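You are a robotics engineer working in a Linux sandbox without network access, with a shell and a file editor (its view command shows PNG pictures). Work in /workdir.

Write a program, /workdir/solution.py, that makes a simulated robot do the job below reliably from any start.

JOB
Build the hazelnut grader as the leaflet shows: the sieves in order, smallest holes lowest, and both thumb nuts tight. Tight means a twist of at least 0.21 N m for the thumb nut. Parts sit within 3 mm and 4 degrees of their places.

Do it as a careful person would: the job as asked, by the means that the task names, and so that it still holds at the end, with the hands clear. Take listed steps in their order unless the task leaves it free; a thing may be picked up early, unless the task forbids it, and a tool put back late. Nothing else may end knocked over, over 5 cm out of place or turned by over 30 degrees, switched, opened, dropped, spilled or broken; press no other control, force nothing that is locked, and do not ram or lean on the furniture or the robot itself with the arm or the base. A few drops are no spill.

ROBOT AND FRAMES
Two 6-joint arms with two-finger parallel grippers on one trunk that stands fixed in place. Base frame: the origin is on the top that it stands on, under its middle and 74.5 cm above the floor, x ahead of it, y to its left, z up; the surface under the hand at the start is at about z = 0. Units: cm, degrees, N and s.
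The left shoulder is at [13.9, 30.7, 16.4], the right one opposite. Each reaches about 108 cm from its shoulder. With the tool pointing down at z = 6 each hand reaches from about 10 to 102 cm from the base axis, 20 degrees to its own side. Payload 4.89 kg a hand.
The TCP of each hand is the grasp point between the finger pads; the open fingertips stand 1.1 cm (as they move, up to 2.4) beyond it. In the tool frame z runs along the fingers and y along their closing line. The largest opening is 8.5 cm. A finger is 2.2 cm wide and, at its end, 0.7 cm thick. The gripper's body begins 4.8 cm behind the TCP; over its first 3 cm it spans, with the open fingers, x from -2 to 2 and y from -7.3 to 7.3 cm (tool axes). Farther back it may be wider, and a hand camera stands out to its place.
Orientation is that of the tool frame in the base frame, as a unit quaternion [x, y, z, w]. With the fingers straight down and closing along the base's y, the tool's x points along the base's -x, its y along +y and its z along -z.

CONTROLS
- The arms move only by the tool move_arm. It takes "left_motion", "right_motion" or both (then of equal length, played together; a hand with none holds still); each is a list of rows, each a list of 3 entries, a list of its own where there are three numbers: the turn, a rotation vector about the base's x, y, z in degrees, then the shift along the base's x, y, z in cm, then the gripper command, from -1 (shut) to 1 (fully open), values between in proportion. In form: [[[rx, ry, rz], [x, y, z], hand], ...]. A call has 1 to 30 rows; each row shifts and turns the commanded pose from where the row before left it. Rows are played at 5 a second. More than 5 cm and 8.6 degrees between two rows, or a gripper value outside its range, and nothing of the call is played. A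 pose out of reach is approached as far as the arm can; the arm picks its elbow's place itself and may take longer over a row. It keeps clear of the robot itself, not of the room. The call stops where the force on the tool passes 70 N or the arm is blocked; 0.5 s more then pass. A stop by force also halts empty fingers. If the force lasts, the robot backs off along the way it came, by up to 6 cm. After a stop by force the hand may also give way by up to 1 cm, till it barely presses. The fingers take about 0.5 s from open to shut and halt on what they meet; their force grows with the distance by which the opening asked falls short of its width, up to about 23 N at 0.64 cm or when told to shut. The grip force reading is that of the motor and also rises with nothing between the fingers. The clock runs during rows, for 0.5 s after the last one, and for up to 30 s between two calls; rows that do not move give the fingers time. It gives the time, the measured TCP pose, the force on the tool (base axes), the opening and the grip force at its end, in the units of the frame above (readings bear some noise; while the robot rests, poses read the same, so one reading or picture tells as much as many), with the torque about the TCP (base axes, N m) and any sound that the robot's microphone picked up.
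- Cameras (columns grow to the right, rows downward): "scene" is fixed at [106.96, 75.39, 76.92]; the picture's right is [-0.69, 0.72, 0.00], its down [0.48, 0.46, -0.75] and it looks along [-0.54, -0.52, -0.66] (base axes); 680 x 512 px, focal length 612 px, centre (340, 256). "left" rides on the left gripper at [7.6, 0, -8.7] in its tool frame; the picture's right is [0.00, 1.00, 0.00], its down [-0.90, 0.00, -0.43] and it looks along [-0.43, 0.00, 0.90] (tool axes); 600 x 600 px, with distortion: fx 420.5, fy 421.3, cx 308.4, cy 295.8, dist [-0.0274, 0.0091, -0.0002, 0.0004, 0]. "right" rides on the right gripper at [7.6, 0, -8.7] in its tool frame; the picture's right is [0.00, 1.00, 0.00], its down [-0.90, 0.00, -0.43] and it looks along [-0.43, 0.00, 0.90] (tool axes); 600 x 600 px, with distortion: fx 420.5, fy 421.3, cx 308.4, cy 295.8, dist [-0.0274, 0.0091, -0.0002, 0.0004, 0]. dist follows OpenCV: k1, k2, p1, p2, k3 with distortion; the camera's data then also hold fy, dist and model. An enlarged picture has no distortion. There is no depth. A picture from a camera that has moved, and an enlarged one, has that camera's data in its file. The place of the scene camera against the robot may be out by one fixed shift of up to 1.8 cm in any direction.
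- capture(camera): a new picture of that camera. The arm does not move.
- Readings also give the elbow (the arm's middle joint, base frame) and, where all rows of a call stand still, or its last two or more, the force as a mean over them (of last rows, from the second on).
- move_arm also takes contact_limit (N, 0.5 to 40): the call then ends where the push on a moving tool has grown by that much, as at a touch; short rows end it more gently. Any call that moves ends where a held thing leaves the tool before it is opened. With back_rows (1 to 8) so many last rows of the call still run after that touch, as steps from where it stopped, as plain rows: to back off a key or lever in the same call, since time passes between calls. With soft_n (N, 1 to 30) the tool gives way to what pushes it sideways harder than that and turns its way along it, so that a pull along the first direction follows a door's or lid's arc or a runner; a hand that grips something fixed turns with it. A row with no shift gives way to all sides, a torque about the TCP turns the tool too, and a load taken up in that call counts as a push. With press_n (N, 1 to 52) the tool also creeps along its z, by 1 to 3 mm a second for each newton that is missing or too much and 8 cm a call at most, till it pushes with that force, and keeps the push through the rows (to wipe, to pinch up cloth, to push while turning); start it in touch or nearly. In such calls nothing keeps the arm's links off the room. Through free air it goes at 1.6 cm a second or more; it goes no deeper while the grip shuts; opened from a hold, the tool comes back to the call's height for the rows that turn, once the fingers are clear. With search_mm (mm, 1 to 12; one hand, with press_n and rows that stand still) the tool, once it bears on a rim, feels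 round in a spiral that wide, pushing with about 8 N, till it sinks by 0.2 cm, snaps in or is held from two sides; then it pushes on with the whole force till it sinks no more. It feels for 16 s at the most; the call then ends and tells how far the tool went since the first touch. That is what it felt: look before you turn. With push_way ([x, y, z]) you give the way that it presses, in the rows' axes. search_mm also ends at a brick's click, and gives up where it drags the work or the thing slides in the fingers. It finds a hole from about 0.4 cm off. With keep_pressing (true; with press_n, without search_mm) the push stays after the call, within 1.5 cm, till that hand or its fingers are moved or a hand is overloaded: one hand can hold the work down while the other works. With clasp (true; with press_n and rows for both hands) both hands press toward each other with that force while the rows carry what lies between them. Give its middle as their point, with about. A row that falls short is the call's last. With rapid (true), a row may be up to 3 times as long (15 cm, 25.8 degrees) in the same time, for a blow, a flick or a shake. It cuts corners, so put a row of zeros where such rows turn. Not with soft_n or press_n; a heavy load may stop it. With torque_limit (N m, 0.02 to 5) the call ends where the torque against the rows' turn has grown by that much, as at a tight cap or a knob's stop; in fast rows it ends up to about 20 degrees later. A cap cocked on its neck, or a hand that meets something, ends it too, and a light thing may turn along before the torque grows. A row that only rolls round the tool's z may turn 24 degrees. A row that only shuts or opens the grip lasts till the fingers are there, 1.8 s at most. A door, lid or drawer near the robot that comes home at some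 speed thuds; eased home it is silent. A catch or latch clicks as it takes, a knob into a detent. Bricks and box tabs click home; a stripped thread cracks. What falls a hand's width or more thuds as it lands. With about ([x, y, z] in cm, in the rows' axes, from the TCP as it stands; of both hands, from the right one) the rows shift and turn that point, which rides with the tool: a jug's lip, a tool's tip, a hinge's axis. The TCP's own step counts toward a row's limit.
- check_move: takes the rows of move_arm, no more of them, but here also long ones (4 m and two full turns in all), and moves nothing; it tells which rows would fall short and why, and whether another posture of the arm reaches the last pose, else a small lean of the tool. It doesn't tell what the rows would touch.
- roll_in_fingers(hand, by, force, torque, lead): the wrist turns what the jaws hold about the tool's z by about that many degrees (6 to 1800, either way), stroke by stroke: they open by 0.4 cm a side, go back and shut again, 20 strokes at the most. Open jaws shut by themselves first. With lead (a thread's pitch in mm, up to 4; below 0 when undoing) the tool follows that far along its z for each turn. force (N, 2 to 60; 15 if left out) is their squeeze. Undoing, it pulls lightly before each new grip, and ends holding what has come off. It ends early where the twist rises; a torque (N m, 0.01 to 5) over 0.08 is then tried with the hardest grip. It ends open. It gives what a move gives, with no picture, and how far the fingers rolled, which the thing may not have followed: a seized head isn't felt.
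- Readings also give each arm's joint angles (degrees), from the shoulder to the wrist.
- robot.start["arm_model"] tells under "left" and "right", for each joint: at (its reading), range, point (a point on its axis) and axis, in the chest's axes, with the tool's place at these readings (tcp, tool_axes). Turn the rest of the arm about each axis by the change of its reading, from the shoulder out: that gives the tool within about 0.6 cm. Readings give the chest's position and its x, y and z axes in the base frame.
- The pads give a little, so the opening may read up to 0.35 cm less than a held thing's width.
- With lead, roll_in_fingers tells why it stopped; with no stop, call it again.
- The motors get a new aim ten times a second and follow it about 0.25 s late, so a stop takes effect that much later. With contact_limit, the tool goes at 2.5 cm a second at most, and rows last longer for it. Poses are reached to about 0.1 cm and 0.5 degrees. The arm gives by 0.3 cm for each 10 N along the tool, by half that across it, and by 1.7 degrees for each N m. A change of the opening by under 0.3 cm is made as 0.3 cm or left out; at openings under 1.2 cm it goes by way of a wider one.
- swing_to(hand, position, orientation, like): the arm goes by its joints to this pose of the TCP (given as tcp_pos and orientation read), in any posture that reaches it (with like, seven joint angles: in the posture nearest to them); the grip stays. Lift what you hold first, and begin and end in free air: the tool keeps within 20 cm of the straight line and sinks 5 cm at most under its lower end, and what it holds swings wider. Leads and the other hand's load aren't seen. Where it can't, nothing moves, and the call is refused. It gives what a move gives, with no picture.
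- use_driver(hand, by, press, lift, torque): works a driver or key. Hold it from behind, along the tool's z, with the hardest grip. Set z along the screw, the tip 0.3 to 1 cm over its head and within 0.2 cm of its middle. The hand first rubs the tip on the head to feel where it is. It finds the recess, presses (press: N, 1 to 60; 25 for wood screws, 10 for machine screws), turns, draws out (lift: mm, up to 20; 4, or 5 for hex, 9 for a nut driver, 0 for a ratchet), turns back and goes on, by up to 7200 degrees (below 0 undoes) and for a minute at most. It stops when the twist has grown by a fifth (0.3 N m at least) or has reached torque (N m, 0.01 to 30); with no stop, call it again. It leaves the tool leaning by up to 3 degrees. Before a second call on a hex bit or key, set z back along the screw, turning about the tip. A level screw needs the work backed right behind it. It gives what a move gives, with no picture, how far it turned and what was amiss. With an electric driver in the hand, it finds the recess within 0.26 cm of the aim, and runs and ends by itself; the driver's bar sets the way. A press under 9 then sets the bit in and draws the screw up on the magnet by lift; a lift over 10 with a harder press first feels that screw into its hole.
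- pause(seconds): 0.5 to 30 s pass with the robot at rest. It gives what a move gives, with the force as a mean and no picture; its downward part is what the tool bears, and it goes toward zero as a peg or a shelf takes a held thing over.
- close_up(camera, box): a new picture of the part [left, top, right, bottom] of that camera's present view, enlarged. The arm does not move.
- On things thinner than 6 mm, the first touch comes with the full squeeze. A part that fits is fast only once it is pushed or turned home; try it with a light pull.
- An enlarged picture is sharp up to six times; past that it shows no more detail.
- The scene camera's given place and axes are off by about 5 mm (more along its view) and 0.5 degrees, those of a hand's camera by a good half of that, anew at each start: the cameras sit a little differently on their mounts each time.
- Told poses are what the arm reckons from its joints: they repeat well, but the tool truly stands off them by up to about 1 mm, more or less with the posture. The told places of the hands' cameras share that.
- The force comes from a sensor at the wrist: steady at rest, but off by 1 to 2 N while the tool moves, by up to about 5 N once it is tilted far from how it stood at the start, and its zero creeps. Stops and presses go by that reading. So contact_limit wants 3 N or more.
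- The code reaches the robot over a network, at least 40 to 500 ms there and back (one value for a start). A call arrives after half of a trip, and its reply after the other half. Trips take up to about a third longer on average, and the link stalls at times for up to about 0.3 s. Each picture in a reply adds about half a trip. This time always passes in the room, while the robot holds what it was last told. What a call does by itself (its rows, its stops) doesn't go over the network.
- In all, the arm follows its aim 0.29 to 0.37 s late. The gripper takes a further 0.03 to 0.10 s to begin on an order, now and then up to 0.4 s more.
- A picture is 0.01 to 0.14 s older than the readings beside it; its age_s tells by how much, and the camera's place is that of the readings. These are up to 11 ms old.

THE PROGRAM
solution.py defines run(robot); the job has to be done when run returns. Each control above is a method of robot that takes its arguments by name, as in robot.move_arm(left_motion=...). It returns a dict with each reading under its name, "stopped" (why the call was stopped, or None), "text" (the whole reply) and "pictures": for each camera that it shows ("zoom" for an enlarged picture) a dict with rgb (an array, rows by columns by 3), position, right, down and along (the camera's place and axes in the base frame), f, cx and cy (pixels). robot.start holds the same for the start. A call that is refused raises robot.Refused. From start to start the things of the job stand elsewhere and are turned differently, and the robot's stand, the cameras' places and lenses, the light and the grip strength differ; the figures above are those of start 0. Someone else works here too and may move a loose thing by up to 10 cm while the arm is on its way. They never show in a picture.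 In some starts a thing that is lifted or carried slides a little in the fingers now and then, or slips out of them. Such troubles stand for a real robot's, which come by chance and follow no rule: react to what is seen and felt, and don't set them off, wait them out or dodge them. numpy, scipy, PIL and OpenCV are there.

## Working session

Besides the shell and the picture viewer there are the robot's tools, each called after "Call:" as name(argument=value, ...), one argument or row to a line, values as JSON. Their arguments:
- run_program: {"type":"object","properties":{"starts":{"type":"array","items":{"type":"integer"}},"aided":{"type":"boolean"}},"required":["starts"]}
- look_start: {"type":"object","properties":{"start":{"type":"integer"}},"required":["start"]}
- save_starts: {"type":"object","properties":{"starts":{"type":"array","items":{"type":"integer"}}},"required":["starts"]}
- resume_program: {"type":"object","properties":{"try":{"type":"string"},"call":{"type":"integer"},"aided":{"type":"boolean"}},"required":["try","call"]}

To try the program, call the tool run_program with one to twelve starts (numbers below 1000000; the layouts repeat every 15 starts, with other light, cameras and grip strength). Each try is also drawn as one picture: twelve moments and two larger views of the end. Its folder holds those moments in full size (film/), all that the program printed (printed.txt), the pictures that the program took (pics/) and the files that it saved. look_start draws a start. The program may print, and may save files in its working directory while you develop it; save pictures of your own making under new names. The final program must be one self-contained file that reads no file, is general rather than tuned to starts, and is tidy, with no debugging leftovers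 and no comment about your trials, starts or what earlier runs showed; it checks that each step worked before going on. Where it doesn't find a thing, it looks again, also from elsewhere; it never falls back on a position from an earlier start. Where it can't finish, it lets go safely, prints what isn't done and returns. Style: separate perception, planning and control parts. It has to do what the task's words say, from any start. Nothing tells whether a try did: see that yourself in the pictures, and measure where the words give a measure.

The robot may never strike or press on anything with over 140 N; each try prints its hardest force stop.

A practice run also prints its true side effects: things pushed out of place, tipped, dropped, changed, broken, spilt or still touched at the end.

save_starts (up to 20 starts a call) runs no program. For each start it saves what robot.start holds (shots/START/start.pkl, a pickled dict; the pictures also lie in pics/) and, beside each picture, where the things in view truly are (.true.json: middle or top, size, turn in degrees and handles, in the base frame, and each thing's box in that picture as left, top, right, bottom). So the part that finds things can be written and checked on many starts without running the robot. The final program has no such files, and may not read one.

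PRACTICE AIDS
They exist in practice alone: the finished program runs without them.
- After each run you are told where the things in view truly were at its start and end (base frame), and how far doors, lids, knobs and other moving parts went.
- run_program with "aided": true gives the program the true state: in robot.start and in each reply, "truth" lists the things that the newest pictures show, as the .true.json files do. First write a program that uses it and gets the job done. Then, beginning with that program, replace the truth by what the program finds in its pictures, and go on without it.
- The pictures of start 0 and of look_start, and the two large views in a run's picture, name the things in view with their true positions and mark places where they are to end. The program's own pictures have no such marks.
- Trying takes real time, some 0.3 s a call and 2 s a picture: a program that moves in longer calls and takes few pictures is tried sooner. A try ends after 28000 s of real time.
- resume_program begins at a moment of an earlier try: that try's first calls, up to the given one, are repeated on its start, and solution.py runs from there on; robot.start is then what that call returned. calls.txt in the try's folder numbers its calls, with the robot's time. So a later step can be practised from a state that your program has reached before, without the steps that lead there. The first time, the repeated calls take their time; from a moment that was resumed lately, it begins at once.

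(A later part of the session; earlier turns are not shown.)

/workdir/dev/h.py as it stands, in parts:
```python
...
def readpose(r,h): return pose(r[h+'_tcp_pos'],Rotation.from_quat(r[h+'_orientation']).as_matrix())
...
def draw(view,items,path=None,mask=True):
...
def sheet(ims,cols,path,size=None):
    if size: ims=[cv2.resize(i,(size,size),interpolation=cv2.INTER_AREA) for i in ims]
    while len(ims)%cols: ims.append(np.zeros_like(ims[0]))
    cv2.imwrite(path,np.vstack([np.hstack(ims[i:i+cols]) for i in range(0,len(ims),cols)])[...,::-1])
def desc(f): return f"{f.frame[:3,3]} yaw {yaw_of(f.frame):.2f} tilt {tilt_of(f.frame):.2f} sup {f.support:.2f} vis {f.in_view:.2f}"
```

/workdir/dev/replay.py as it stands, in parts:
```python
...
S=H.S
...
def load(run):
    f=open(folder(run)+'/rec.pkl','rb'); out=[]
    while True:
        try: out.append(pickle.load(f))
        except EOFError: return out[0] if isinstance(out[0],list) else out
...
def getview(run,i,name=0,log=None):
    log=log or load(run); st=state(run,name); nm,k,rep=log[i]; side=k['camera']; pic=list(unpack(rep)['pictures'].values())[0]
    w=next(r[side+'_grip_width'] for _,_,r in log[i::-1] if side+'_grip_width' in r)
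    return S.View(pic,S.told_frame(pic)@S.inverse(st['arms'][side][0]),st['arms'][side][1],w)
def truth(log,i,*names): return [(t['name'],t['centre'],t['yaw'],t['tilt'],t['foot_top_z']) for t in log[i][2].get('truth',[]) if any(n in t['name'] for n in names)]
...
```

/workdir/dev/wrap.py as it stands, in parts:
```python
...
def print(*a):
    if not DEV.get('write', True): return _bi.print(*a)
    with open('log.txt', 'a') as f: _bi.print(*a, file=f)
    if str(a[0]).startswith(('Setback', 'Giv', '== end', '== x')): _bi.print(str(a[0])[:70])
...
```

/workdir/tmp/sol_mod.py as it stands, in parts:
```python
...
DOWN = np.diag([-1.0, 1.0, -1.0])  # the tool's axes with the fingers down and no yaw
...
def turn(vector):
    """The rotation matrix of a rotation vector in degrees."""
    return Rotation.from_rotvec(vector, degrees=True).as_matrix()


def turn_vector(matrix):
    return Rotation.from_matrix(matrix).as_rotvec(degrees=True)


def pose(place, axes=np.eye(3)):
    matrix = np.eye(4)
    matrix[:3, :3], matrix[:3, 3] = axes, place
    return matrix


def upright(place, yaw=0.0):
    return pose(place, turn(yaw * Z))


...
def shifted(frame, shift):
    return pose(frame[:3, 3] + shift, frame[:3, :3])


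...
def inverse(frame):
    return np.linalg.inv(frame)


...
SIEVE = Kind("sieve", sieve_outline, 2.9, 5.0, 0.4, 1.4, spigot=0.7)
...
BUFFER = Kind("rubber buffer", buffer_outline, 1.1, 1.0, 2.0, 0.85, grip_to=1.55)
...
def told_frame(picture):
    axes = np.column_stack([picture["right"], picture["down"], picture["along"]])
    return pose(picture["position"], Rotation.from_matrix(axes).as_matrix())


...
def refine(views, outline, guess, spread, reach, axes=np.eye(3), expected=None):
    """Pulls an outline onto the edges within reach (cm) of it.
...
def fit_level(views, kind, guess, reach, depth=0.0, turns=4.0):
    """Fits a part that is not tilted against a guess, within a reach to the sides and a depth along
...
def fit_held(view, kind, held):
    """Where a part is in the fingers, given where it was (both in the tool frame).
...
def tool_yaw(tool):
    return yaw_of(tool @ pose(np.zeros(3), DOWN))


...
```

```bash
cd /workdir; cat > tmp/a1.py <<'E'
import sys,re; sys.path.insert(0,'/workdir/dev')
from replay import *
run='14_22'; log=load(run)
for a,b,c,d,z in [(75,77,81,84,6.7),(97,99,103,106,8.9),(119,121,125,128,11.1),(140,142,146,149,13.3),(162,164,168,171,15.5)]:
    vs=[getview(run,i,0,log) for i in (a,b,c,d)]
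    g=S.upright((46.7+(z-6.7)*.035,15.35,z))
    print(log[c][1]['camera'],'yaw %.0f'%S.tool_yaw(vs[2].tool))
    for nm,v,dz in (('rim33',vs[0],-2.2),('hover',vs[1],2.3),('down',vs[2],0),('insp',vs[3],0)):
        f=S.fit_level([v],S.SIEVE,S.shifted(g,dz*S.Z),.5,.4)
        f2=S.refine([v],S.SIEVE.outline,f.frame,(1,1,1,5,5,0),.1)
        print('  ',nm,H.desc(f),'| free',f2.frame[:3,3],S.turn_vector(f2.frame[:3,:3]).round(1),round(f2.support,2),'tool',v.tool[:3,3].round(2))
    print('   truth',[t[1] for t in truth(log,c,'sieve') if abs(t[1][2]-z+1.4)<.5],[t[1] for t in truth(log,d,'sieve') if abs(t[1][2]-z+1.4)<.5])
E
python tmp/a1.py | cut -c1-330
```

```text
right yaw 78
   rim33 [46.646 15.408  4.439] yaw 0.00 tilt 0.00 sup 0.68 vis 1.00 | free [46.641 15.416  4.41 ] [-0.2 -0.3  0. ] 0.68 tool [47.74 20.28 32.97]
   hover [46.698 15.443  9.018] yaw 0.00 tilt 0.00 sup 0.78 vis 0.50 | free [46.691 15.443  9.032] [-0.1  0.1 -0. ] 0.72 tool [42.05 16.36 10.09]
   down [46.684 15.365  6.781] yaw 0.00 tilt 0.00 sup 0.78 vis 0.50 | free [46.685 15.368  6.77 ] [-0.1 -0.1  0. ] 0.76 tool [42.04 16.28  7.82]
   insp [46.703 15.377  6.756] yaw 0.00 tilt 0.00 sup 0.94 vis 0.94 | free [46.702 15.374  6.747] [ 0.1 -0.1  0. ] 0.94 tool [42.03 16.26 16.77]
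   truth [[46.6, 15.3, 5.3]] [[46.6, 15.3, 5.3]]
left yaw 90
   rim33 [46.624 15.332  6.741] yaw 0.00 tilt 0.00 sup 0.97 vis 1.00 | free [46.618 15.33   6.748] [ 0.  -0.3  0. ] 0.97 tool [46.61 20.41 32.99]
   hover [46.624 15.392 11.123] yaw 0.00 tilt 0.00 sup 0.75 vis 0.45 | free [46.623 15.38  11.169] [ 0.  -0.5  0. ] 0.77 tool [51.47 15.35 12.2 ]
   down [46.732 15.298  8.942] yaw 0.00 tilt 0.00 sup 0.78 vis 0.45 | free [46.733 15.295  8.954] [ 0.  -0.1  0. ] 0.76 tool [51.58 15.27  9.95]
   insp [46.744 15.299  8.94 ] yaw 0.00 tilt 0.00 sup 0.94 vis 0.94 | free [46.744 15.297  8.934] [ 0.1  0.  -0. ] 0.93 tool [51.51 15.3  18.95]
   truth [[46.7, 15.3, 7.5]] [[46.7, 15.3, 7.5]]
right yaw 77
   rim33 [46.827 15.385  8.95 ] yaw 0.00 tilt 0.00 sup 0.98 vis 1.00 | free [46.823 15.385  8.957] [-0.  -0.2 -0. ] 0.98 tool [47.7  20.3  32.95]
   hover [46.872 15.442 13.454] yaw 0.00 tilt 0.00 sup 0.71 vis 0.49 | free [46.868 15.439 13.468] [ 0.1  0.1 -0. ] 0.72 tool [42.25 16.41 14.54]
   down [46.868 15.381 11.163] yaw 0.00 tilt 0.00 sup 0.77 vis 0.48 | free [46.869 15.378 11.167] [ 0.1  0.  -0. ] 0.76 tool [42.25 16.35 12.23]
   insp [46.9   15.358 11.172] yaw 0.00 tilt 0.00 sup 0.95 vis 0.94 | free [46.899 15.356 11.164] [ 0.1 -0.1  0. ] 0.96 tool [42.3  16.36 21.25]
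   truth [[46.8, 15.3, 9.7]] [[46.8, 15.3, 9.7]]
left yaw 77
   rim33 [46.797 15.34  11.124] yaw 0.00 tilt 0.00 sup 0.97 vis 1.00 | free [46.799 15.339 11.128] [0. 0. 0.] 0.97 tool [47.69 20.24 33.05]
   hover [46.782 15.363 15.609] yaw 0.00 tilt 0.00 sup 0.73 vis 0.49 | free [46.785 15.361 15.608] [0.1 0.  0. ] 0.74 tool [42.14 16.32 16.6 ]
   down [46.874 15.301 13.334] yaw 0.00 tilt 0.00 sup 0.76 vis 0.49 | free [46.873 15.298 13.341] [ 0.1  0.1 -0. ] 0.76 tool [42.24 16.26 14.32]
   insp [46.845 15.305 13.344] yaw 0.00 tilt 0.00 sup 0.93 vis 0.94 | free [46.846 15.303 13.34 ] [0.1 0.  0. ] 0.94 tool [42.17 16.27 23.3 ]
   truth [[46.9, 15.2, 11.9]] [[46.9, 15.2, 11.9]]
right yaw 89
   rim33 [46.942 15.374 13.344] yaw 0.00 tilt 0.00 sup 0.95 vis 1.00 | free [46.941 15.381 13.357] [-0.2 -0.  -0. ] 0.95 tool [46.68 20.4  32.94]
   hover [47.008 15.378 17.744] yaw 0.00 tilt 0.00 sup 0.68 vis 0.46 | free [47.007 15.361 17.804] [ 0.  -0.6 -0. ] 0.71 tool [51.87 15.27 18.83]
   down [47.014 15.426 15.528] yaw 0.00 tilt 0.00 sup 0.74 vis 0.45 | free [47.019 15.419 15.552] [ 0.  -0.2  0. ] 0.74 tool [51.88 15.34 16.55]
   insp [47.01  15.432 15.554] yaw 0.00 tilt 0.00 sup 0.91 vis 0.93 | free [47.01  15.43  15.548] [ 0.1  0.  -0. ] 0.91 tool [51.84 15.3  25.57]
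   truth [[47.0, 15.4, 14.1]] [[47.0, 15.4, 14.1]]
```

```bash
cd /workdir; cat > tmp/a1.py <<'E'
import sys,re; sys.path.insert(0,'/workdir/dev')
from replay import *
for run in ('14_22','14_25'):
  log=load(run)
  for side in ('left','right'):
    m=S.inverse(H.readpose(log[0][2],side))@S.told_frame(log[0][2]['pictures'][side]); print(run,side,'start',m[:3,3],S.turn_vector(m[:3,:3]))
    n=0
    for i,(nm,k,r) in enumerate(log[:110]):
        if k.get('camera')==side:
            n+=1
            if n%2: continue
            j=next(j for j in range(i,-1,-1) if side+'_tcp_pos' in log[j][2]); T=H.readpose(log[j][2],side)
            p=list(r['pictures'].values())[0]
            m2=S.inverse(T)@S.told_frame(p); print('  ',i,j,nm[:5],(m2[:3,3]-m[:3,3]).round(2),S.turn_vector(m2[:3,:3]@m[:3,:3].T).round(2),'yaw %.0f w %.1f'%(S.tool_yaw(T),log[j][2][side+'_grip_width']))
E
python tmp/a1.py | cut -c1-130
```

```text
14_22 left start [ 7.607  0.025 -8.625] [-20.105 -19.981  88.297]
   7 6 captu [-0.03  0.02 -0.02] [-0.02  0.11  0.  ] yaw -0 w 8.5
   11 10 close [-0.02 -0.08 -0.  ] [0.06 0.   0.05] yaw 90 w 8.5
   15 14 close [0.07 0.01 0.  ] [0.02 0.17 0.07] yaw -90 w 8.5
   31 30 close [ 0.    0.04 -0.  ] [0.05 0.04 0.05] yaw -0 w 8.5
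   33 30 close [ 0.    0.04 -0.  ] [0.04 0.03 0.05] yaw -0 w 8.5
   35 30 close [ 0.    0.04 -0.  ] [0.04 0.03 0.05] yaw -0 w 8.5
   91 90 close [-0.03 -0.09 -0.02] [ 0.04 -0.11 -0.  ] yaw 90 w 2.2
   97 96 captu [ 0.01 -0.05  0.  ] [ 0.11 -0.13  0.  ] yaw 90 w 0.4
   103 102 close [ 0.01 -0.08  0.01] [ 0.1  -0.09 -0.  ] yaw 90 w 0.4
14_22 right start [ 7.583  0.05  -8.755] [-20.049 -19.873  88.335]
   21 20 close [-0.04 -0.09 -0.01] [ 0.11 -0.11  0.06] yaw 90 w 8.5
   25 24 close [0.02 0.02 0.  ] [-0.01 -0.06 -0.03] yaw 0 w 8.5
   29 28 close [0.13 0.03 0.03] [ 0.13 -0.03  0.1 ] yaw -90 w 8.5
   38 36 close [ 0.03 -0.01 -0.  ] [-0.02 -0.11  0.04] yaw -0 w 8.5
   40 36 close [ 0.03 -0.01 -0.  ] [-0.02 -0.11  0.04] yaw -0 w 8.5
   42 36 close [ 0.03 -0.01 -0.  ] [-0.02 -0.11  0.04] yaw -0 w 8.5
   48 47 close [-0.03 -0.01 -0.02] [ 0.02 -0.09 -0.05] yaw 10 w 2.2
   54 53 captu [-0.01 -0.09  0.01] [ 0.05 -0.14  0.  ] yaw 83 w 0.3
   60 59 close [-0.03 -0.09  0.01] [ 0.13 -0.16  0.03] yaw 83 w 0.3
   66 65 close [-0.02 -0.12  0.01] [ 0.09 -0.04  0.04] yaw 80 w 2.2
   73 72 close [-0.02 -0.1  -0.01] [ 0.12 -0.08 -0.05] yaw 79 w 0.3
   77 76 close [-0.02 -0.09  0.  ] [ 0.  -0.1  0. ] yaw 78 w 0.3
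   84 83 close [-0.01 -0.1   0.02] [ 0.04 -0.13 -0.01] yaw 78 w 2.2
14_25 left start [ 7.597 -0.058 -8.645] [-19.91  -20.061  88.237]
   7 6 captu [-0.01 -0.01 -0.01] [-0.   -0.    0.02] yaw -0 w 8.5
   11 10 close [ 0.08  0.03 -0.02] [-0.11  0.11  0.02] yaw 90 w 8.5
   15 14 close [-0.01  0.08  0.03] [-0.13 -0.11  0.03] yaw -90 w 8.5
   31 30 close [-0.01 -0.03  0.01] [-0.04  0.04  0.06] yaw 0 w 8.5
   33 30 close [-0.01 -0.03  0.02] [-0.04  0.04  0.07] yaw 0 w 8.5
   35 30 close [-0.01 -0.03  0.02] [-0.04  0.04  0.07] yaw 0 w 8.5
   89 88 close [0.02 0.01 0.01] [-0.05  0.1   0.09] yaw 0 w 8.5
   92 90 close [0.01 0.01 0.02] [-0.03  0.04  0.09] yaw 0 w 8.5
   94 90 close [0.01 0.01 0.02] [-0.03  0.04  0.09] yaw 0 w 8.5
14_25 right start [ 7.58 -0.11 -8.78] [-19.91  -19.933  88.286]
   21 20 close [ 0.09  0.04 -0.  ] [-0.1   0.05  0.03] yaw 90 w 8.5
   25 24 close [-0.02  0.02  0.01] [ 0.08 -0.05  0.03] yaw 0 w 8.5
   29 28 close [0.03 0.16 0.01] [ 0.05 -0.18  0.  ] yaw -90 w 8.5
   38 36 close [-0.03  0.05  0.01] [ 0.01 -0.03  0.07] yaw 0 w 8.5
   40 36 close [-0.03  0.05  0.01] [ 0.01 -0.02  0.07] yaw 0 w 8.5
   42 36 close [-0.03  0.05  0.01] [ 0.01 -0.02  0.07] yaw 0 w 8.5
   48 47 close [-0.03  0.07  0.  ] [ 0.06 -0.13  0.08] yaw -10 w 2.2
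   54 53 captu [-0.05  0.19  0.01] [ 0.02 -0.08  0.12] yaw -82 w 0.4
   60 59 close [-0.04  0.15  0.03] [ 0.05 -0.1  -0.01] yaw -82 w 0.4
   65 64 close [ 0.    0.16 -0.01] [ 0.04 -0.11  0.05] yaw -82 w 0.4
   72 71 captu [-0.03  0.19 -0.01] [ 0.09 -0.15  0.1 ] yaw -82 w 0.4
   78 77 close [-0.04  0.15  0.02] [ 0.02 -0.09 -0.03] yaw -82 w 0.4
   99 97 close [-0.02  0.03 -0.  ] [ 0.14 -0.05  0.01] yaw 0 w 8.5
   101 97 close [-0.02  0.03 -0.  ] [ 0.14 -0.05  0.01] yaw 0 w 8.5
   103 97 close [-0.02  0.03 -0.  ] [ 0.14 -0.05  0.01] yaw 0 w 8.5
   109 108 close [-0.01  0.04  0.01] [ 0.04 -0.07  0.02] yaw -10 w 2.2
```

```bash
cd /workdir; tail -32 runs/014_start19/log.txt | cut -c1-260; echo; tail -14 runs/014_start18/log.txt | cut -c1-400; echo; cat runs/014_start15/log.txt | head -12 | cut -c1-200; tail -32 tmp/f15.txt | cut -c1-150
```

```text
   down [ 0.02 -0.04  0.31] 0.0 True
   placed [-0.03 -0.03 -0.  ] 0.6 0.72
== 14 call 435 t 831.7
   down [0.01 0.01 0.62] 0.1 True
   placed [-0.06  0.    0.67] 0.2 0.85
None 0]]
fingers rolled: 1080.0
strokes: 7 [45.94  7.82 27.52] 1.0564388360872579
   placed [-0.1  -0.    0.31] 1.3 0.78
== 15 call 472 t 954.8
   stop 475 move_arm stopped in row 3 (left hand): the force on the tool passed its limit at 70 N (the readings
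Setback: the left arm fell short: stopped in row 3 (left hand): the force on the tool passed its limit at 70 N (the readings are from after the stop); the commanded pose is now the measured one.
Setback: the left arm fell short: out of reach.
arm, frame = self.look_over_place(step) if resumed else (None, None)
                 ~~~~~~~~~~~~~~~~~~~~^^^^^^
  File "solution.py", line 1226, in look_over_place
    self.find_stand()
    ~~~~~~~~~~~~~~~^^
  File "solution.py", line 1062, in find_stand
    for arm in self.stations(near=np.mean(STATIONS, axis=0)[1]):
               ~~~~~~~~~~~~~^^^^^^^^^^^^^^^^^^^^^^^^^^^^^^^^^^^
  File "solution.py", line 1058, in stations
    arm.travel(tool_down((*place, SURVEY_HEIGHT)))
    ~~~~~~~~~~^^^^^^^^^^^^^^^^^^^^^^^^^^^^^^^^^^^^
  File "solution.py", line 952, in travel
    self.move(*route(self.tool, target), pace=3.0 if self.load else 4.5)
    ~~~~~~~~~^^^^^^^^^^^^^^^^^^^^^^^^^^^^^^^^^^^^^^^^^^^^^^^^^^^^^^^^^^^
  File "solution.py", line 949, in move
    raise Setback(f"the {self.side} arm fell short: {stopped or 'out of reach'}")
<run_path>.Setback: the left arm fell short: out of reach

== x call 479 t 965.7

   placed [0.01 0.05 0.7 ] 0.2 0.83
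None 0]]
fingers rolled: 1070.0
strokes: 7 [45.98  7.54 27.52] 0.4129773294615689
   placed [-0.03  0.04  0.34] 0.4 0.82
== 15 call 456 t 958.4
   down [-0.02  0.02  0.74] 0.2 True
   placed [-0.01  0.04  0.68] 0.3 0.83
None 0]]
fingers rolled: 1060.0
strokes: 7 [46.68 23.16 27.46] 0.895358695679669
   placed [-0.05  0.05  0.35] 0.2 0.8
== 16 call 493 t 1088.0
== end call 496 t 1098.0

== 0 call 29 t 64.3
Setback: the catch pan is no longer under the fingers.
   placed [-0.58 -0.    1.  ] 0.6 0.55
   stop 80 move_arm stopped in row 14 (right hand): the held thing left the tool; the commanded pose is now th
Setback: the catch pan slipped out of the fingers.
   placed [-0.61  0.05  1.  ] 0.5 0.55
File "solution.py", line 1347, in retry
    return action(attempt > 0)
  File "solution.py", line 1361, in <lambda>
    self.retry(lambda resumed: self.do_step(self.to_do[0], resumed))
                               ~~~~~~~~~~~~^^^^^^^^^^^^^^^^^^^^^^^^
  File "solution.py", line 1336, in do_step
49 fit_leve catch pan [60.38 -4.27  3.77] y0.0 t0.0 s0.01 v0.72  d [ 0.02  0.22 -0.  ] 0.2s
Setback: the catch pan is no longer under the fingers.
53 fit_leve stand [45.88 15.51  0.09] y90.1 t0.0 s0.79 v1.00  d [0.3  0.33 0.09] 0.2s
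55 fit_aske catch pan [45.3 15.5  5.5] y90.0 t0.6 s0.55 v1.00  d [-0.58 -0.    1.  ] 0.6s
   placed [-0.58 -0.    1.  ] 0.6 0.55
57 likely sieve [(51, 47, 0.63), (38, 47, 0.75), (51, 33, 0.66), (38, 34, 0.37)] 1.5s
57 likely catch pan [(51, 47, 0.5), (38, 47, 0.61), (51, 33, 0.54), (38, 34, 0.49)] 1.4s
57 likely lid [(51, 47, 0.54), (52, 33, 0.62), (38, 33, 0.83)] 2.1s
58 identify lid [37.92 33.44  3.33] y0.0 t0.0 s0.91 v1.00  d [-0.02  0.01  0.22] 0.7s
59 identify sieve [37.9  46.98  3.74] y-30.0 t0.0 s1.00 v1.00  d [-0.01 -0.01 -0.23] 3.0s
60 identify sieve [50.92 33.5   3.72] y-30.0 t0.0 s0.97 v1.00  d [-0.03  0.02 -0.02] 2.9s
61 identify sieve [50.88 46.99  3.75] y-30.0 t0.0 s0.92 v1.00  d [ 0.05 -0.   -0.27] 2.8s
64 likely sieve [(38, -5, 0.83), (39, -27, 0.82), (50, -16, 0.86), (58, -4, 0.65), (61, -26, 0.72)] 1.7s
64 likely catch pan [(38, -5, 0.76), (39, -27, 0.75), (50, -16, 0.8), (57, -4, 0.72), (61, -26, 0.63)] 1.5s
65 identify sieve [ 49.82 -15.86   3.77] y-28.1 t0.0 s0.96 v1.00  d [-0.04 -0.01  0.1 ] 2.8s
66 identify sieve [38.43 -5.28  3.77] y-27.9 t0.0 s0.96 v1.00  d [-0.01 -0.01  0.01] 2.8s
67 identify sieve [ 39.24 -27.25   3.73] y-28.0 t0.0 s0.95 v1.00  d [-0.01  0.03  0.06] 2.9s
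68 identify sieve [ 61.23 -26.45   3.73] y-27.9 t0.0 s0.97 v1.00  d [ 0.02 -0.02 -0.01] 2.9s
69 identify catch pan [57.35 -4.06  3.84] y0.0 t0.0 s0.84 v1.00  d [-0.12 -0.07  0.25] 2.8s
72 fit_leve catch pan [57.34 -4.06  3.77] y0.0 t0.0 s0.85 v0.91  d [-0.01  0.   -0.07] 0.3s
75 fit_leve catch pan [57.33 -4.08  3.72] y0.0 t0.0 s0.77 v0.77  d [-0.01 -0.02 -0.05] 0.2s
79 fit_held catch pan [0.05 4.78 1.03] y-0.1 t0.2 s0.78 v0.44  d [ 0.02 -0.02  0.11] 0.2s
   stop 80 move_arm stopped in row 14 (right hand): the held thing left the tool; the commanded pose is now th
Setback: the catch pan slipped out of the fingers.
83 fit_leve stand [45.91 15.49  0.09] y90.1 t0.0 s0.78 v1.00  d [ 0.03 -0.01  0.09] 0.2s
85 fit_aske catch pan [45.3  15.54  5.5 ] y90.0 t0.5 s0.55 v1.00  d [-0.61  0.05  1.  ] 0.8s
   placed [-0.61  0.05  1.  ] 0.5 0.55
88 fit_leve catch pan [45.04 16.3   5.02] y90.0 t0.5 s0.43 v0.96  d [-0.26  0.76 -0.48] 0.4s
91 fit_leve catch pan [45.4  16.    5.07] y90.0 t0.5 s0.20 v0.63  d [ 0.35 -0.3   0.05] 0.1s
Setback: the catch pan is no longer under the fingers.
KeyboardInterrupt()
== x
```

```bash
cd /workdir; python dev/replay.py 14_19 462 479 | cut -c1-170; cat > tmp/a1.py <<'E'
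import sys,re; sys.path.insert(0,'/workdir/dev')
from replay import *
log=load('14_19')
for i in range(466,480):
    nm,k,r=log[i]
    if 'left_joint angles' in r: print(i,r['left_joint angles'],r['left_elbow'], len(k.get('left_motion',[])))
    if nm.startswith('roll'): print(k,[x for x in r if x not in('text',)]); print(r['text'][:300]); print(r['text'][-200:])
print(log[475][1]['left_motion'][:4]); print(log[475][2]['text'][:700])
print({k:[j['range'] for j in v['joints']] if 'joints' in v else v.keys() for k,v in log[0][2]['arm_model'].items() if isinstance(v,dict)})
E
python tmp/a1.py | cut -c1-600
```

```text
462 move_ l 880.5 [45.92, 3.28, 32.76] yaw -0.6 tilt 0.1 w 4.61 F [0.2, 0.2, 0.0] T [-0.01, 0.02, 0.0] 
463 close_up l [358, 243, 478, 363]
464 move_ l 882.5 [45.94, 12.24, 32.74] yaw -0.6 tilt 0.1 w 4.61 F [0.1, 0.1, 0.1] T [-0.01, 0.03, 0.0] 
465 close_up l [136, 244, 256, 364]
466 move_ l 886.1 [45.92, 7.76, 30.65] yaw -0.6 tilt 0.1 w 4.61 F [-0.2, 0.3, 0.7] T [-0.02, -0.03, 0.0] 
467 move_ l 887.8 [45.93, 7.7, 29.42] yaw -0.6 tilt 0.1 w 4.61 F [-0.1, 0.1, 0.2] T [-0.02, 0.0, 0.02] 
468 close_up l [245, 275, 372, 401]
469 move_ l 890.2 [45.88, 7.75, 27.82] yaw -0.6 tilt 0.1 w 4.61 F [0.0, 0.2, 0.5] T [-0.03, 0.0, 0.01] 
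470 roll_ l 953.0 [45.94, 7.82, 27.52] yaw 179.4 tilt 1.1 w 4.2 F [-0.1, 0.1, 0.0] T [0.0, -0.01, 0.01] 
471 move_ l 954.8 [45.88, 7.84, 32.55] yaw 179.4 tilt 1.1 w 4.2 F [-0.3, -0.3, -0.9] T [0.06, -0.03, -0.01] 
472 close_up l [240, 230, 376, 366]
473 move_ l 957.3 [45.88, 7.84, 32.54] yaw 179.4 tilt 1.1 w 4.61 F [-0.3, -0.2, -0.9] T [0.05, -0.03, -0.01] 
474 move_ l 959.0 [47.47, 9.71, 32.96] yaw 161.7 tilt 0.8 w 4.61 F [-0.2, 0.0, 0.1] T [0.02, -0.02, 0.01] 
475 move_ l 960.1 [47.51, 9.65, 28.18] yaw 161.7 tilt 1.1 w 4.61 F [-0.3, 1.5, 3.9] T [-0.12, 0.05, 0.02] stopped in row 3 (left hand): the force on the tool passed i
476 move_ l 961.8 [47.48, 9.62, 32.88] yaw 161.7 tilt 1.0 w 4.61 F [0.1, 0.0, -0.5] T [0.01, 0.01, -0.02] 
477 move_ l 963.5 [47.48, 9.62, 32.87] yaw 161.7 tilt 1.0 w 8.47 F [0.1, -0.4, -0.6] T [0.06, 0.01, -0.01] 
478 move_ l 964.8 [47.47, 9.53, 33.08] yaw 161.7 tilt 1.0 w 8.47 F [0.1, 0.3, -0.5] T [-0.03, 0.03, 0.0] 
479 move_ l 965.7 [47.41, 9.43, 33.08] yaw 161.2 tilt 0.8 w 8.47 F [0.1, 0.4, -0.6] T [-0.03, 0.04, 0.0] 
466 [25.9, 2.5, 0.0, 93.4, 96.0, 90.0, 25.3] [7.39, 40.61, 58.9] 7
467 [25.9, 2.7, 0.0, 95.0, 97.8, 90.0, 25.3] [7.5, 40.5, 58.88] 5
469 [25.9, 3.0, 0.0, 97.1, 100.1, 90.0, 25.3] [7.7, 40.4, 58.8] 7
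470 [25.3, 3.1, 0.0, 97.2, 100.0, 89.0, -155.3] [7.8, 40.39, 58.79] 0
{'hand': 'left', 'by': 1800.0, 'torque': 0.3, 'lead': np.float64(1.5)} ['stopped', 't', 'left_tcp_pos', 'left_orientation', 'left_wrist_force', 'left_mean force', 'left_torque', 'left_grip_width', 'left_finger_force', 'left_joint angles', 'left_elbow', 'right_tcp_pos', 'right_orientation', 'right_wrist_force', 'right_mean force', 'right_torque', 'right_grip_width', 'right_finger_force', 'right_joint angles', 'right_elbow', 'chest position', 'chest axes', 'fingers rolled', 'strokes', 'truth', 'pictures']
t: 953.0
left_tcp_pos: [45.94, 7.82, 27.52]
left_orientation: [1.0, -0.005, -0.007, 0.006]
left_wrist_force: [-0.1, 0.1, 0.0]
left_mean force: [-0.3, 0.26, -0.17]
left_torque: [0.0, -0.01, 0.01]
left_grip_width: 4.2
left_finger_force: 0.0
left_joint angles: [25.3, 3.1, 0.0, 97.2, 100.0, 89.0, -155.3
 0.0, 100.2, 81.9, 90.1, -2.5]
right_elbow: [-7.2, -40.81, 56.79]
chest position: [0.01, -0.01, 16.41]
chest axes: [[1.0, 0.0, 0.0], [0.0, 1.0, 0.0], [0.0, 0.0, 1.0]]
fingers rolled: 1080.0
strokes: 7
471 [25.3, 2.2, 0.0, 90.8, 92.6, 89.0, -155.3] [7.19, 40.69, 58.89] 6
473 [25.3, 2.2, 0.0, 90.8, 92.6, 89.0, -155.3] [7.19, 40.69, 58.89] 3
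474 [22.9, 2.5, 0.0, 89.8, 91.7, 89.5, -175.4] [7.41, 40.62, 58.91] 30
475 [22.8, 3.3, 0.0, 96.0, 98.6, 89.2, -175.4] [7.99, 40.39, 58.82] 5
476 [22.9, 2.7, 0.0, 89.7, 91.6, 89.3, -175.4] [7.5, 40.59, 58.9] 5
477 [22.9, 2.7, 0.0, 89.7, 91.6, 89.3, -175.4] [7.5, 40.59, 58.9] 3
478 [23.0, 2.7, 0.0, 89.4, 91.3, 89.3, -175.3] [7.6, 40.61, 58.91] 26
479 [23.4, 2.8, 0.0, 89.2, 91.3, 89.8, -175.4] [7.7, 40.5, 58.9] 24
[[[0.0, 0.0, 0.0], [0.0, 0.0, -4.100317360308495], 0.08235294117647052], [[0.0, 0.0, 0.0], [0.0, 0.0, -4.100317360308495], 0.08235294117647052], [[0.0, 0.0, 0.0], [0.0, 0.0, 0.0], 0.08235294117647052], [[0.0, 0.0, 0.0], [0.0, 0.0, 0.0], 0.08235294117647052]]
t: 960.1
left_tcp_pos: [47.51, 9.65, 28.18]
left_orientation: [0.987, -0.159, -0.008, 0.005]
left_wrist_force: [-0.3, 1.5, 3.9]
left_torque: [-0.12, 0.05, 0.02]
left_grip_width: 4.61
left_finger_force: 0.4
left_joint angles: [22.8, 3.3, 0.0, 96.0, 98.6, 89.2, -175.4]
left_elbow: [7.99, 40.39, 58.82]
right_tcp_pos: [41.99, -30.0, 38.03]
right_orientation: [-0.003, 1.0, -0.001, -0.001]
right_wrist_force: [0.8, -0.8, -0.1]
right_torque: [0.08, 0.12, -0.01]
right_grip_width: 2.21
right_finger_force: 0.0
right_joint angles: [-2.1, -18.2, 0.0, 100.2, 81.9, 90.1, -2.5]
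right_elbow: [-7.2, -40.81, 56.79]
left joints allow a turn about the tool's z of: [0.0, -350.0]
chest position: [0.01, -0.01, 16.4
{'left': dict_keys(['at', 'range', 'point', 'axis', 'slides', 'tcp', 'tool_axes']), 'right': dict_keys(['at', 'range', 'point', 'axis', 'slides', 'tcp', 'tool_axes'])}
```

```bash
cd /workdir; grep -H -E "left the tool" runs/0{12,13,14}*/log.txt runs/0{08,09,10,11}*/printed.txt 2>/dev/null | cut -c1-120; cat > tmp/a1.py <<'E'
import sys,re; sys.path.insert(0,'/workdir/dev')
from replay import *
for d in sorted(glob.glob('/workdir/runs/01[234]*')):
    run=d.split('/')[-1].replace('_start','_')
    try: log=load(run)
    except Exception as e: print(run,e); continue
    for i,(nm,k,r) in enumerate(log):
        if r.get('stopped') and 'left the tool' in r['stopped']:
            side='left' if 'left_motion' in k else 'right'
            j=max(j for j in range(i) if side+'_tcp_pos' in log[j][2]); p0=np.array(log[j][2][side+'_tcp_pos'])
            g=max(g for g in range(i) if side+'_grip_width' in log[g][2] and log[g][2][side+'_grip_width']>log[j][2][side+'_grip_width']+.5)
            print(run,i,side,'grip t',log[g][2]['t'],'call from t',log[j][2]['t'],p0,'to',r['t'],r[side+'_tcp_pos'],r['stopped'][:17],'w',log[j][2][side+'_grip_width'],re.findall(r'sound.*',r['text']))
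            def near(q,p):
                return sorted([(round(np.linalg.norm(np.array(t['centre'][:2])-p[:2]),1),t['name'],t['centre'],t['tilt']) for t in log[q][2].get('truth',[])])[:2]
            print('     before',near(j,p0)[:1],'\n     after',near(min(i+2,len(log)-1),p0))
E
python tmp/a1.py | cut -c1-250
```

```text
runs/014_start15/log.txt:   stop 80 move_arm stopped in row 14 (right hand): the held thing left the tool; the commanded
runs/014_start18/log.txt:   stop 292 move_arm stopped in row 22 (left hand): the held thing left the tool; the commanded
runs/014_start24/log.txt:   stop 420 move_arm stopped in row 14 (left hand): the held thing left the tool; the commanded
runs/014_start25/log.txt:   stop 218 move_arm stopped in row 13 (left hand): the held thing left the tool; the commanded
runs/014_start25/log.txt:   stop 398 move_arm stopped in row 8 (left hand): the held thing left the tool; the commanded 
runs/008_start1/printed.txt:   stop 73 move_arm stopped in row 6 (right hand): the held thing left the tool; the command
runs/010_start1/printed.txt:   stop 19 move_arm stopped in row 3 (left hand): the held thing left the tool; the commande
013_1 77 left grip t 777.1 call from t 780.9 [61.86 38.45  5.54] to 783.2 [61.88, 38.44, 15.72] stopped in row 4  w 2.8 []
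     before [(np.float64(7.0), 'thumb nut', [61.9, 31.5, 1.5], 0)] 
     after [(np.float64(7.0), 'thumb nut', [61.9, 31.5, 1.5], 0), (np.float64(12.6), 'washer', [62.9, 51.0, 1.7], 0)]
014_15 80 right grip t 193.7 call from t 197.6 [56.52 -8.82  6.73] to 201.7 [53.06, -2.28, 32.98] stopped in row 14 w 0.27 []
     before [(np.float64(4.8), 'catch pan', [57.3, -4.1, 4.2], 0)] 
     after [(np.float64(5.5), 'catch pan', [55.6, -3.4, 2.3], 0), (np.float64(9.7), 'sieve', [49.8, -15.8, 2.3], 0)]
014_18 292 left grip t 598.5 call from t 602.3 [62.37 57.92  5.45] to 607.8 [53.47, 28.64, 32.97] stopped in row 22 w 1.83 []
     before [(np.float64(0.1), 'rubber buffer', [62.4, 58.0, 3.3], 0)] 
     after [(np.float64(6.0), 'rubber buffer', [56.4, 58.0, 1.4], 0), (np.float64(6.9), 'washer', [62.9, 51.0, 1.7], 0)]
014_24 420 left grip t 1037.0 call from t 1041.5 [61.95 38.62  5.46] to 1047.0 [58.67, 31.29, 32.98] stopped in row 14 w 2.8 []
     before [(np.float64(7.1), 'thumb nut', [61.9, 31.5, 1.5], 0)] 
     after [(np.float64(7.1), 'thumb nut', [61.9, 31.5, 1.5], 0), (np.float64(22.2), 'rubber buffer', [45.9, 23.3, 23.6], 0)]
014_25 218 left grip t 473.7 call from t 477.4 [55.67 33.37  6.73] to 482.1 [54.12, 26.34, 33.04] stopped in row 13 w 0.41 []
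     before [(np.float64(4.8), 'sieve', [50.9, 33.4, 4.2], 0)] 
     after [(np.float64(4.8), 'sieve', [50.9, 33.3, 2.3], 0), (np.float64(6.5), 'thumb nut', [61.9, 31.5, 1.5], 0)]
014_25 398 left grip t 862.0 call from t 865.8 [37.96 33.41  6.22] to 868.4 [37.98, 33.38, 27.64] stopped in row 8  w 2.35 []
     before [(np.float64(0.2), 'sieve lid', [37.8, 33.4, 4.1], 0)] 
     after [(np.float64(0.2), 'sieve lid', [37.8, 33.4, 2.2], 0), (np.float64(22.0), 'sieve stand', [50.6, 15.4, 13.0], 0)]
```

```bash
cd /workdir; cat > tmp/a1.py <<'E'
import sys,re; sys.path.insert(0,'/workdir/dev')
from replay import *
for run,i,name in (('14_18',292,'buffer'),('14_24',420,'nut'),('13_1',77,'nut')):
    log=load(run); last=None
    print(run,log[i][2]['text'][:200].replace('\n','|'),'...',log[i][2]['text'][-300:].replace('\n','|'))
    print([np.round(r[1],1).tolist() for r in log[i][1]['left_motion']][:16])
    for j in range(i-8,min(i+40,len(log))):
        t=truth(log,j,name)
        if t!=last: print('  ',j,log[j][0][:5],t)
        last=t
E
python tmp/a1.py | cut -c1-520; grep -v "^   down\|placed" runs/014_start18/log.txt | grep -B1 -A2 Setback | cut -c1-120;  grep -v "^   down\|placed" runs/014_start24/log.txt | grep -B1 -A2 Setback | cut -c1-120
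```

```text
14_18 t: 607.8|left_tcp_pos: [53.47, 28.64, 32.97]|left_orientation: [0.012, 1.0, 0.004, -0.001]|left_wrist_force: [0.2, 0.1, 0.2]|left_torque: [-0.03, 0.03, 0.01]|left_grip_width: 1.57|left_finger_force: 0 ... .2, -40.78, 56.79]|left joints allow a turn about the tool's z of: [170.0, -170.0]|chest position: [-0.01, -0.01, 16.41]|chest axes: [[1.0, 0.0, 0.0], [0.0, 1.0, 0.0], [0.0, 0.0, 1.0]]|heard: thud|stopped in row 22 (left hand): the held thing left the tool; the commanded pose is now the measured one
[[0.0, 0.0, 2.8], [0.0, 0.0, 2.8], [0.0, 0.0, 2.8], [0.0, 0.0, 2.8], [0.0, 0.0, 2.8], [0.0, 0.0, 2.8], [0.0, 0.0, 2.8], [0.0, 0.0, 2.8], [0.0, 0.0, 2.8], [0.0, 0.0, 2.8], [0.0, 0.0, 0.0], [-0.8, -2.7, 0.0], [-0.8, -2.7, 0.0], [-0.8, -2.7, 0.0], [-0.8, -2.7, 0.0], [-0.8, -2.7, 0.0]]
   284 close [('rubber buffer', [56.4, 58.0, 1.4], 90.0, 0, [0.8, 1.9]), ('rubber buffer', [62.4, 58.0, 1.4], 90.0, 0, [0.8, 1.9])]
   290 move_ [('rubber buffer', [56.4, 58.0, 1.4], 90.0, 0, [0.8, 1.9]), ('rubber buffer', [62.4, 58.0, 3.3], 90.0, 0, [2.8, 3.9])]
   292 move_ [('rubber buffer', [56.4, 58.0, 1.4], 90.0, 0, [0.8, 1.9]), ('rubber buffer', [55.0, 33.8, 1.4], 5.0, 0, [0.8, 1.9])]
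   317 move_ [('rubber buffer', [56.4, 58.0, 1.4], 90.0, 0, [0.8, 1.9]), ('rubber buffer', [55.0, 33.8, 3.4], 5.0, 0, [2.8, 3.9])]
   319 move_ [('rubber buffer', [56.4, 58.0, 1.4], 90.0, 0, [0.8, 1.9]), ('rubber buffer', [45.9, 3.0, 30.4], 3.0, 0, [29.8, 30.9])]
   321 move_ [('rubber buffer', [56.4, 58.0, 1.4], 90.0, 0, [0.8, 1.9]), ('rubber buffer', [46.3, 12.0, 30.4], 2.0, 0, [29.8, 30.9])]
   323 move_ [('rubber buffer', [56.4, 58.0, 1.4], 90.0, 0, [0.8, 1.9]), ('rubber buffer', [46.0, 7.6, 28.2], 2.0, 0, [27.7, 28.8])]
   325 move_ [('rubber buffer', [56.4, 58.0, 1.4], 90.0, 0, [0.8, 1.9]), ('rubber buffer', [46.1, 7.6, 27.6], 2.0, 0, [27.0, 28.1])]
   326 move_ [('rubber buffer', [56.4, 58.0, 1.4], 90.0, 0, [0.8, 1.9]), ('rubber buffer', [46.1, 7.6, 27.0], 2.0, 0, [26.5, 27.6])]
   327 move_ [('rubber buffer', [56.4, 58.0, 1.4], 90.0, 0, [0.8, 1.9]), ('rubber buffer', [46.0, 7.6, 23.6], 3.0, 0, [23.1, 24.2])]
14_24 t: 1047.0|left_tcp_pos: [58.67, 31.29, 32.98]|left_orientation: [-0.01, 1.0, 0.001, 0.001]|left_wrist_force: [0.1, 0.8, -0.3]|left_torque: [-0.12, 0.03, 0.03]|left_grip_width: 0.0|left_finger_force: 1 ...  [-7.31, -40.8, 56.72]|left joints allow a turn about the tool's z of: [170.0, -170.0]|chest position: [0.0, 0.0, 16.39]|chest axes: [[1.0, 0.0, 0.0], [0.0, 1.0, 0.0], [0.0, 0.0, 1.0]]|heard: thud|stopped in row 14 (left hand): the held thing left the tool; the commanded pose is now the measured one
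[[0.0, 0.0, 2.8], [0.0, 0.0, 2.8], [0.0, 0.0, 2.8], [0.0, 0.0, 2.8], [0.0, 0.0, 2.8], [0.0, 0.0, 2.8], [0.0, 0.0, 2.8], [0.0, 0.0, 2.8], [0.0, 0.0, 2.8], [0.0, 0.0, 2.8], [0.0, 0.0, 0.0], [-1.2, -2.7, 0.0], [-1.2, -2.7, 0.0], [-1.2, -2.7, 0.0], [-1.2, -2.7, 0.0], [-1.2, -2.7, 0.0]]
   412 close [('thumb nut', [61.9, 31.5, 1.5], 90.0, 0, [0.8, 2.2])]
13_1 t: 783.2|left_tcp_pos: [61.88, 38.44, 15.72]|left_orientation: [0.001, 1.0, 0.001, 0.0]|left_wrist_force: [0.7, 0.9, -0.6]|left_torque: [-0.15, 0.08, 0.0]|left_grip_width: 0.0|left_finger_force: 25.5| ... ght_elbow: [-7.28, -40.79, 56.8]|left joints allow a turn about the tool's z of: [160.0, -180.0]|chest position: [0.01, -0.01, 16.38]|chest axes: [[1.0, 0.0, 0.0], [0.0, 1.0, 0.0], [0.0, 0.0, 1.0]]|stopped in row 4 (left hand): the held thing left the tool; the commanded pose is now the measured one
[[0.0, 0.0, 2.7], [0.0, 0.0, 2.7], [0.0, 0.0, 2.7], [0.0, 0.0, 2.7], [0.0, 0.0, 2.7], [0.0, 0.0, 2.7], [0.0, 0.0, 2.7], [0.0, 0.0, 2.7], [0.0, 0.0, 2.7], [0.0, 0.0, 2.7], [0.0, 0.0, 0.0], [-1.2, -2.7, 0.0], [-1.2, -2.7, 0.0], [-1.2, -2.7, 0.0], [-1.2, -2.7, 0.0], [-1.2, -2.7, 0.0]]
   69 close [('thumb nut', [61.9, 31.5, 1.5], 90.0, 0, [0.8, 2.2])]
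   stop 292 move_arm stopped in row 22 (left hand): the held thing left the tool; the commanded pose is now the
Setback: the rubber buffer slipped out of the fingers.
== 11 call 331 t 674.8
== 12 call 356 t 722.2
== 2 call 85 t 229.0
Setback: the sieve is no longer under the fingers.
== 3 call 131 t 352.0
== 4 call 153 t 410.6
--
   stop 420 move_arm stopped in row 14 (left hand): the held thing left the tool; the commanded pose is now the
Setback: the thumb nut slipped out of the fingers.
None 0]]
fingers rolled: 1050.0
```

```bash
cd /workdir; for s in 17 18 19 20 21 23 24 25; do echo "== $s: $(grep 'fit_held rubber' tmp/f$s.txt | sed -E 's/^([0-9]+) fit_held rubber bu \[([^]]*)\].* s([0-9.]+) v([0-9.]+).*/\1:\3/' | tr '\n' ' ')"; done; grep 'fit_held rubber' tmp/f17.txt | head -5;  grep -E 'fit_held (washer|thumb|sieve lid|lid|clamp)' tmp/f{17,18,19,21,24}.txt | sed -E 's/^tmp\/f([0-9]+).txt:([0-9]+) fit_held (...).* s([0-9.]+) v([0-9.]+).*/\1 \3 \4/' | awk '{k=$1" "$2; a[k]=a[k]" "$3} END{for(k in a) print k,a[k]}' | sort
```

```text
== 17: 288:0.34 336:0.32 383:0.34 
== 18: 291:0.45 318:0.46 324:0.40 328:0.49 343:0.49 349:0.43 353:0.50 
== 19: 291:0.51 298:0.46 302:0.43 309:0.44 313:0.31 344:0.49 351:0.45 355:0.39 370:0.50 376:0.41 380:0.46 
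== 20: 
== 21: 295:0.47 302:0.37 306:0.39 313:0.38 317:0.33 348:0.42 355:0.43 359:0.43 374:0.49 380:0.44 384:0.40 
== 23: 312:0.54 319:0.38 323:0.38 330:0.37 334:0.52 349:0.43 355:0.38 359:0.43 
== 24: 315:0.57 322:0.46 326:0.47 341:0.55 347:0.40 351:0.43 
== 25: 460:0.48 467:0.36 471:0.53 486:0.34 515:0.47 521:0.36 525:0.40 532:0.41 536:0.44 543:0.33 572:0.36 578:0.34 
288 fit_held rubber bu [ 0.04 -0.    1.6 ] y0.0 t0.1 s0.34 v0.65  d [ 0.03 -0.    0.  ] 0.5s
336 fit_held rubber bu [-0.01 -0.01  1.52] y0.0 t0.1 s0.32 v0.65  d [-0.01 -0.01  0.  ] 0.4s
383 fit_held rubber bu [ 0.06 -0.01  1.59] y0.0 t0.1 s0.34 v0.63  d [ 0.04 -0.01 -0.  ] 0.4s
17 cla  0.83 0.67 0.70
17 lid  0.81 0.89 0.86
18 cla  0.79 0.86 0.63
18 lid  0.85 0.89 0.81
18 thu  0.77 0.75 0.78 0.74 0.75 0.77
18 was  0.87 0.95 0.65 0.94 0.94 0.90 0.94 0.63
19 cla  0.99 0.83 0.57
19 lid  0.92 0.89 0.91
19 thu  0.75 0.73 0.77
19 was  0.90 0.92 0.62 0.91 0.94 0.62
21 cla  0.72 0.70 0.63
21 lid  0.76 0.77 0.70
21 thu  0.74 0.70 0.73 0.74 0.66 0.70
21 was  0.92 0.93 0.60 0.89 0.92 0.93 0.94 0.60
24 cla  0.95 0.83 0.69
24 lid  0.87 0.87 0.84
24 thu  0.77 0.74 0.74 0.77 0.78 0.77 0.80
24 was  0.86 0.95 0.65 0.83 0.89 0.60
```

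```bash
cd /workdir; cat > tmp/a1.py <<'E'
import sys,re; sys.path.insert(0,'/workdir/dev')
from replay import *
ims=[]
for run,i in (('14_17',288),('14_19',313),('14_21',317),('14_25',486)):
    log=load(run); v=getview(run,i,0,log)
    f=S.fit_held(v,S.BUFFER,S.pose([0,0,1.55],S.DOWN@S.turn(90*S.Z)))
    print(f.frame[:3,3],f.support,v.faint)
    im=np.clip(255*(np.clip(v.image,0,255)/255)**.6,0,255).astype(np.uint8)
    ims+= [im]; ims+=[H.draw(v,[(S.BUFFER.outline,v.tool@f.frame)])]
H.sheet(ims[::2]+ims[1::2],4,'/workdir/tmp/m.png',450)
E
python tmp/a1.py
```

```text
[ 0.048 -0.003  1.579] 0.3626373626373626 4.0
[-0.027  0.002  1.55 ] 0.25806451612903225 4.0
[-0.002 -0.03   1.55 ] 0.3490566037735849 4.706038951873779
[-0.065 -0.021  1.55 ] 0.3516483516483517 4.0
```

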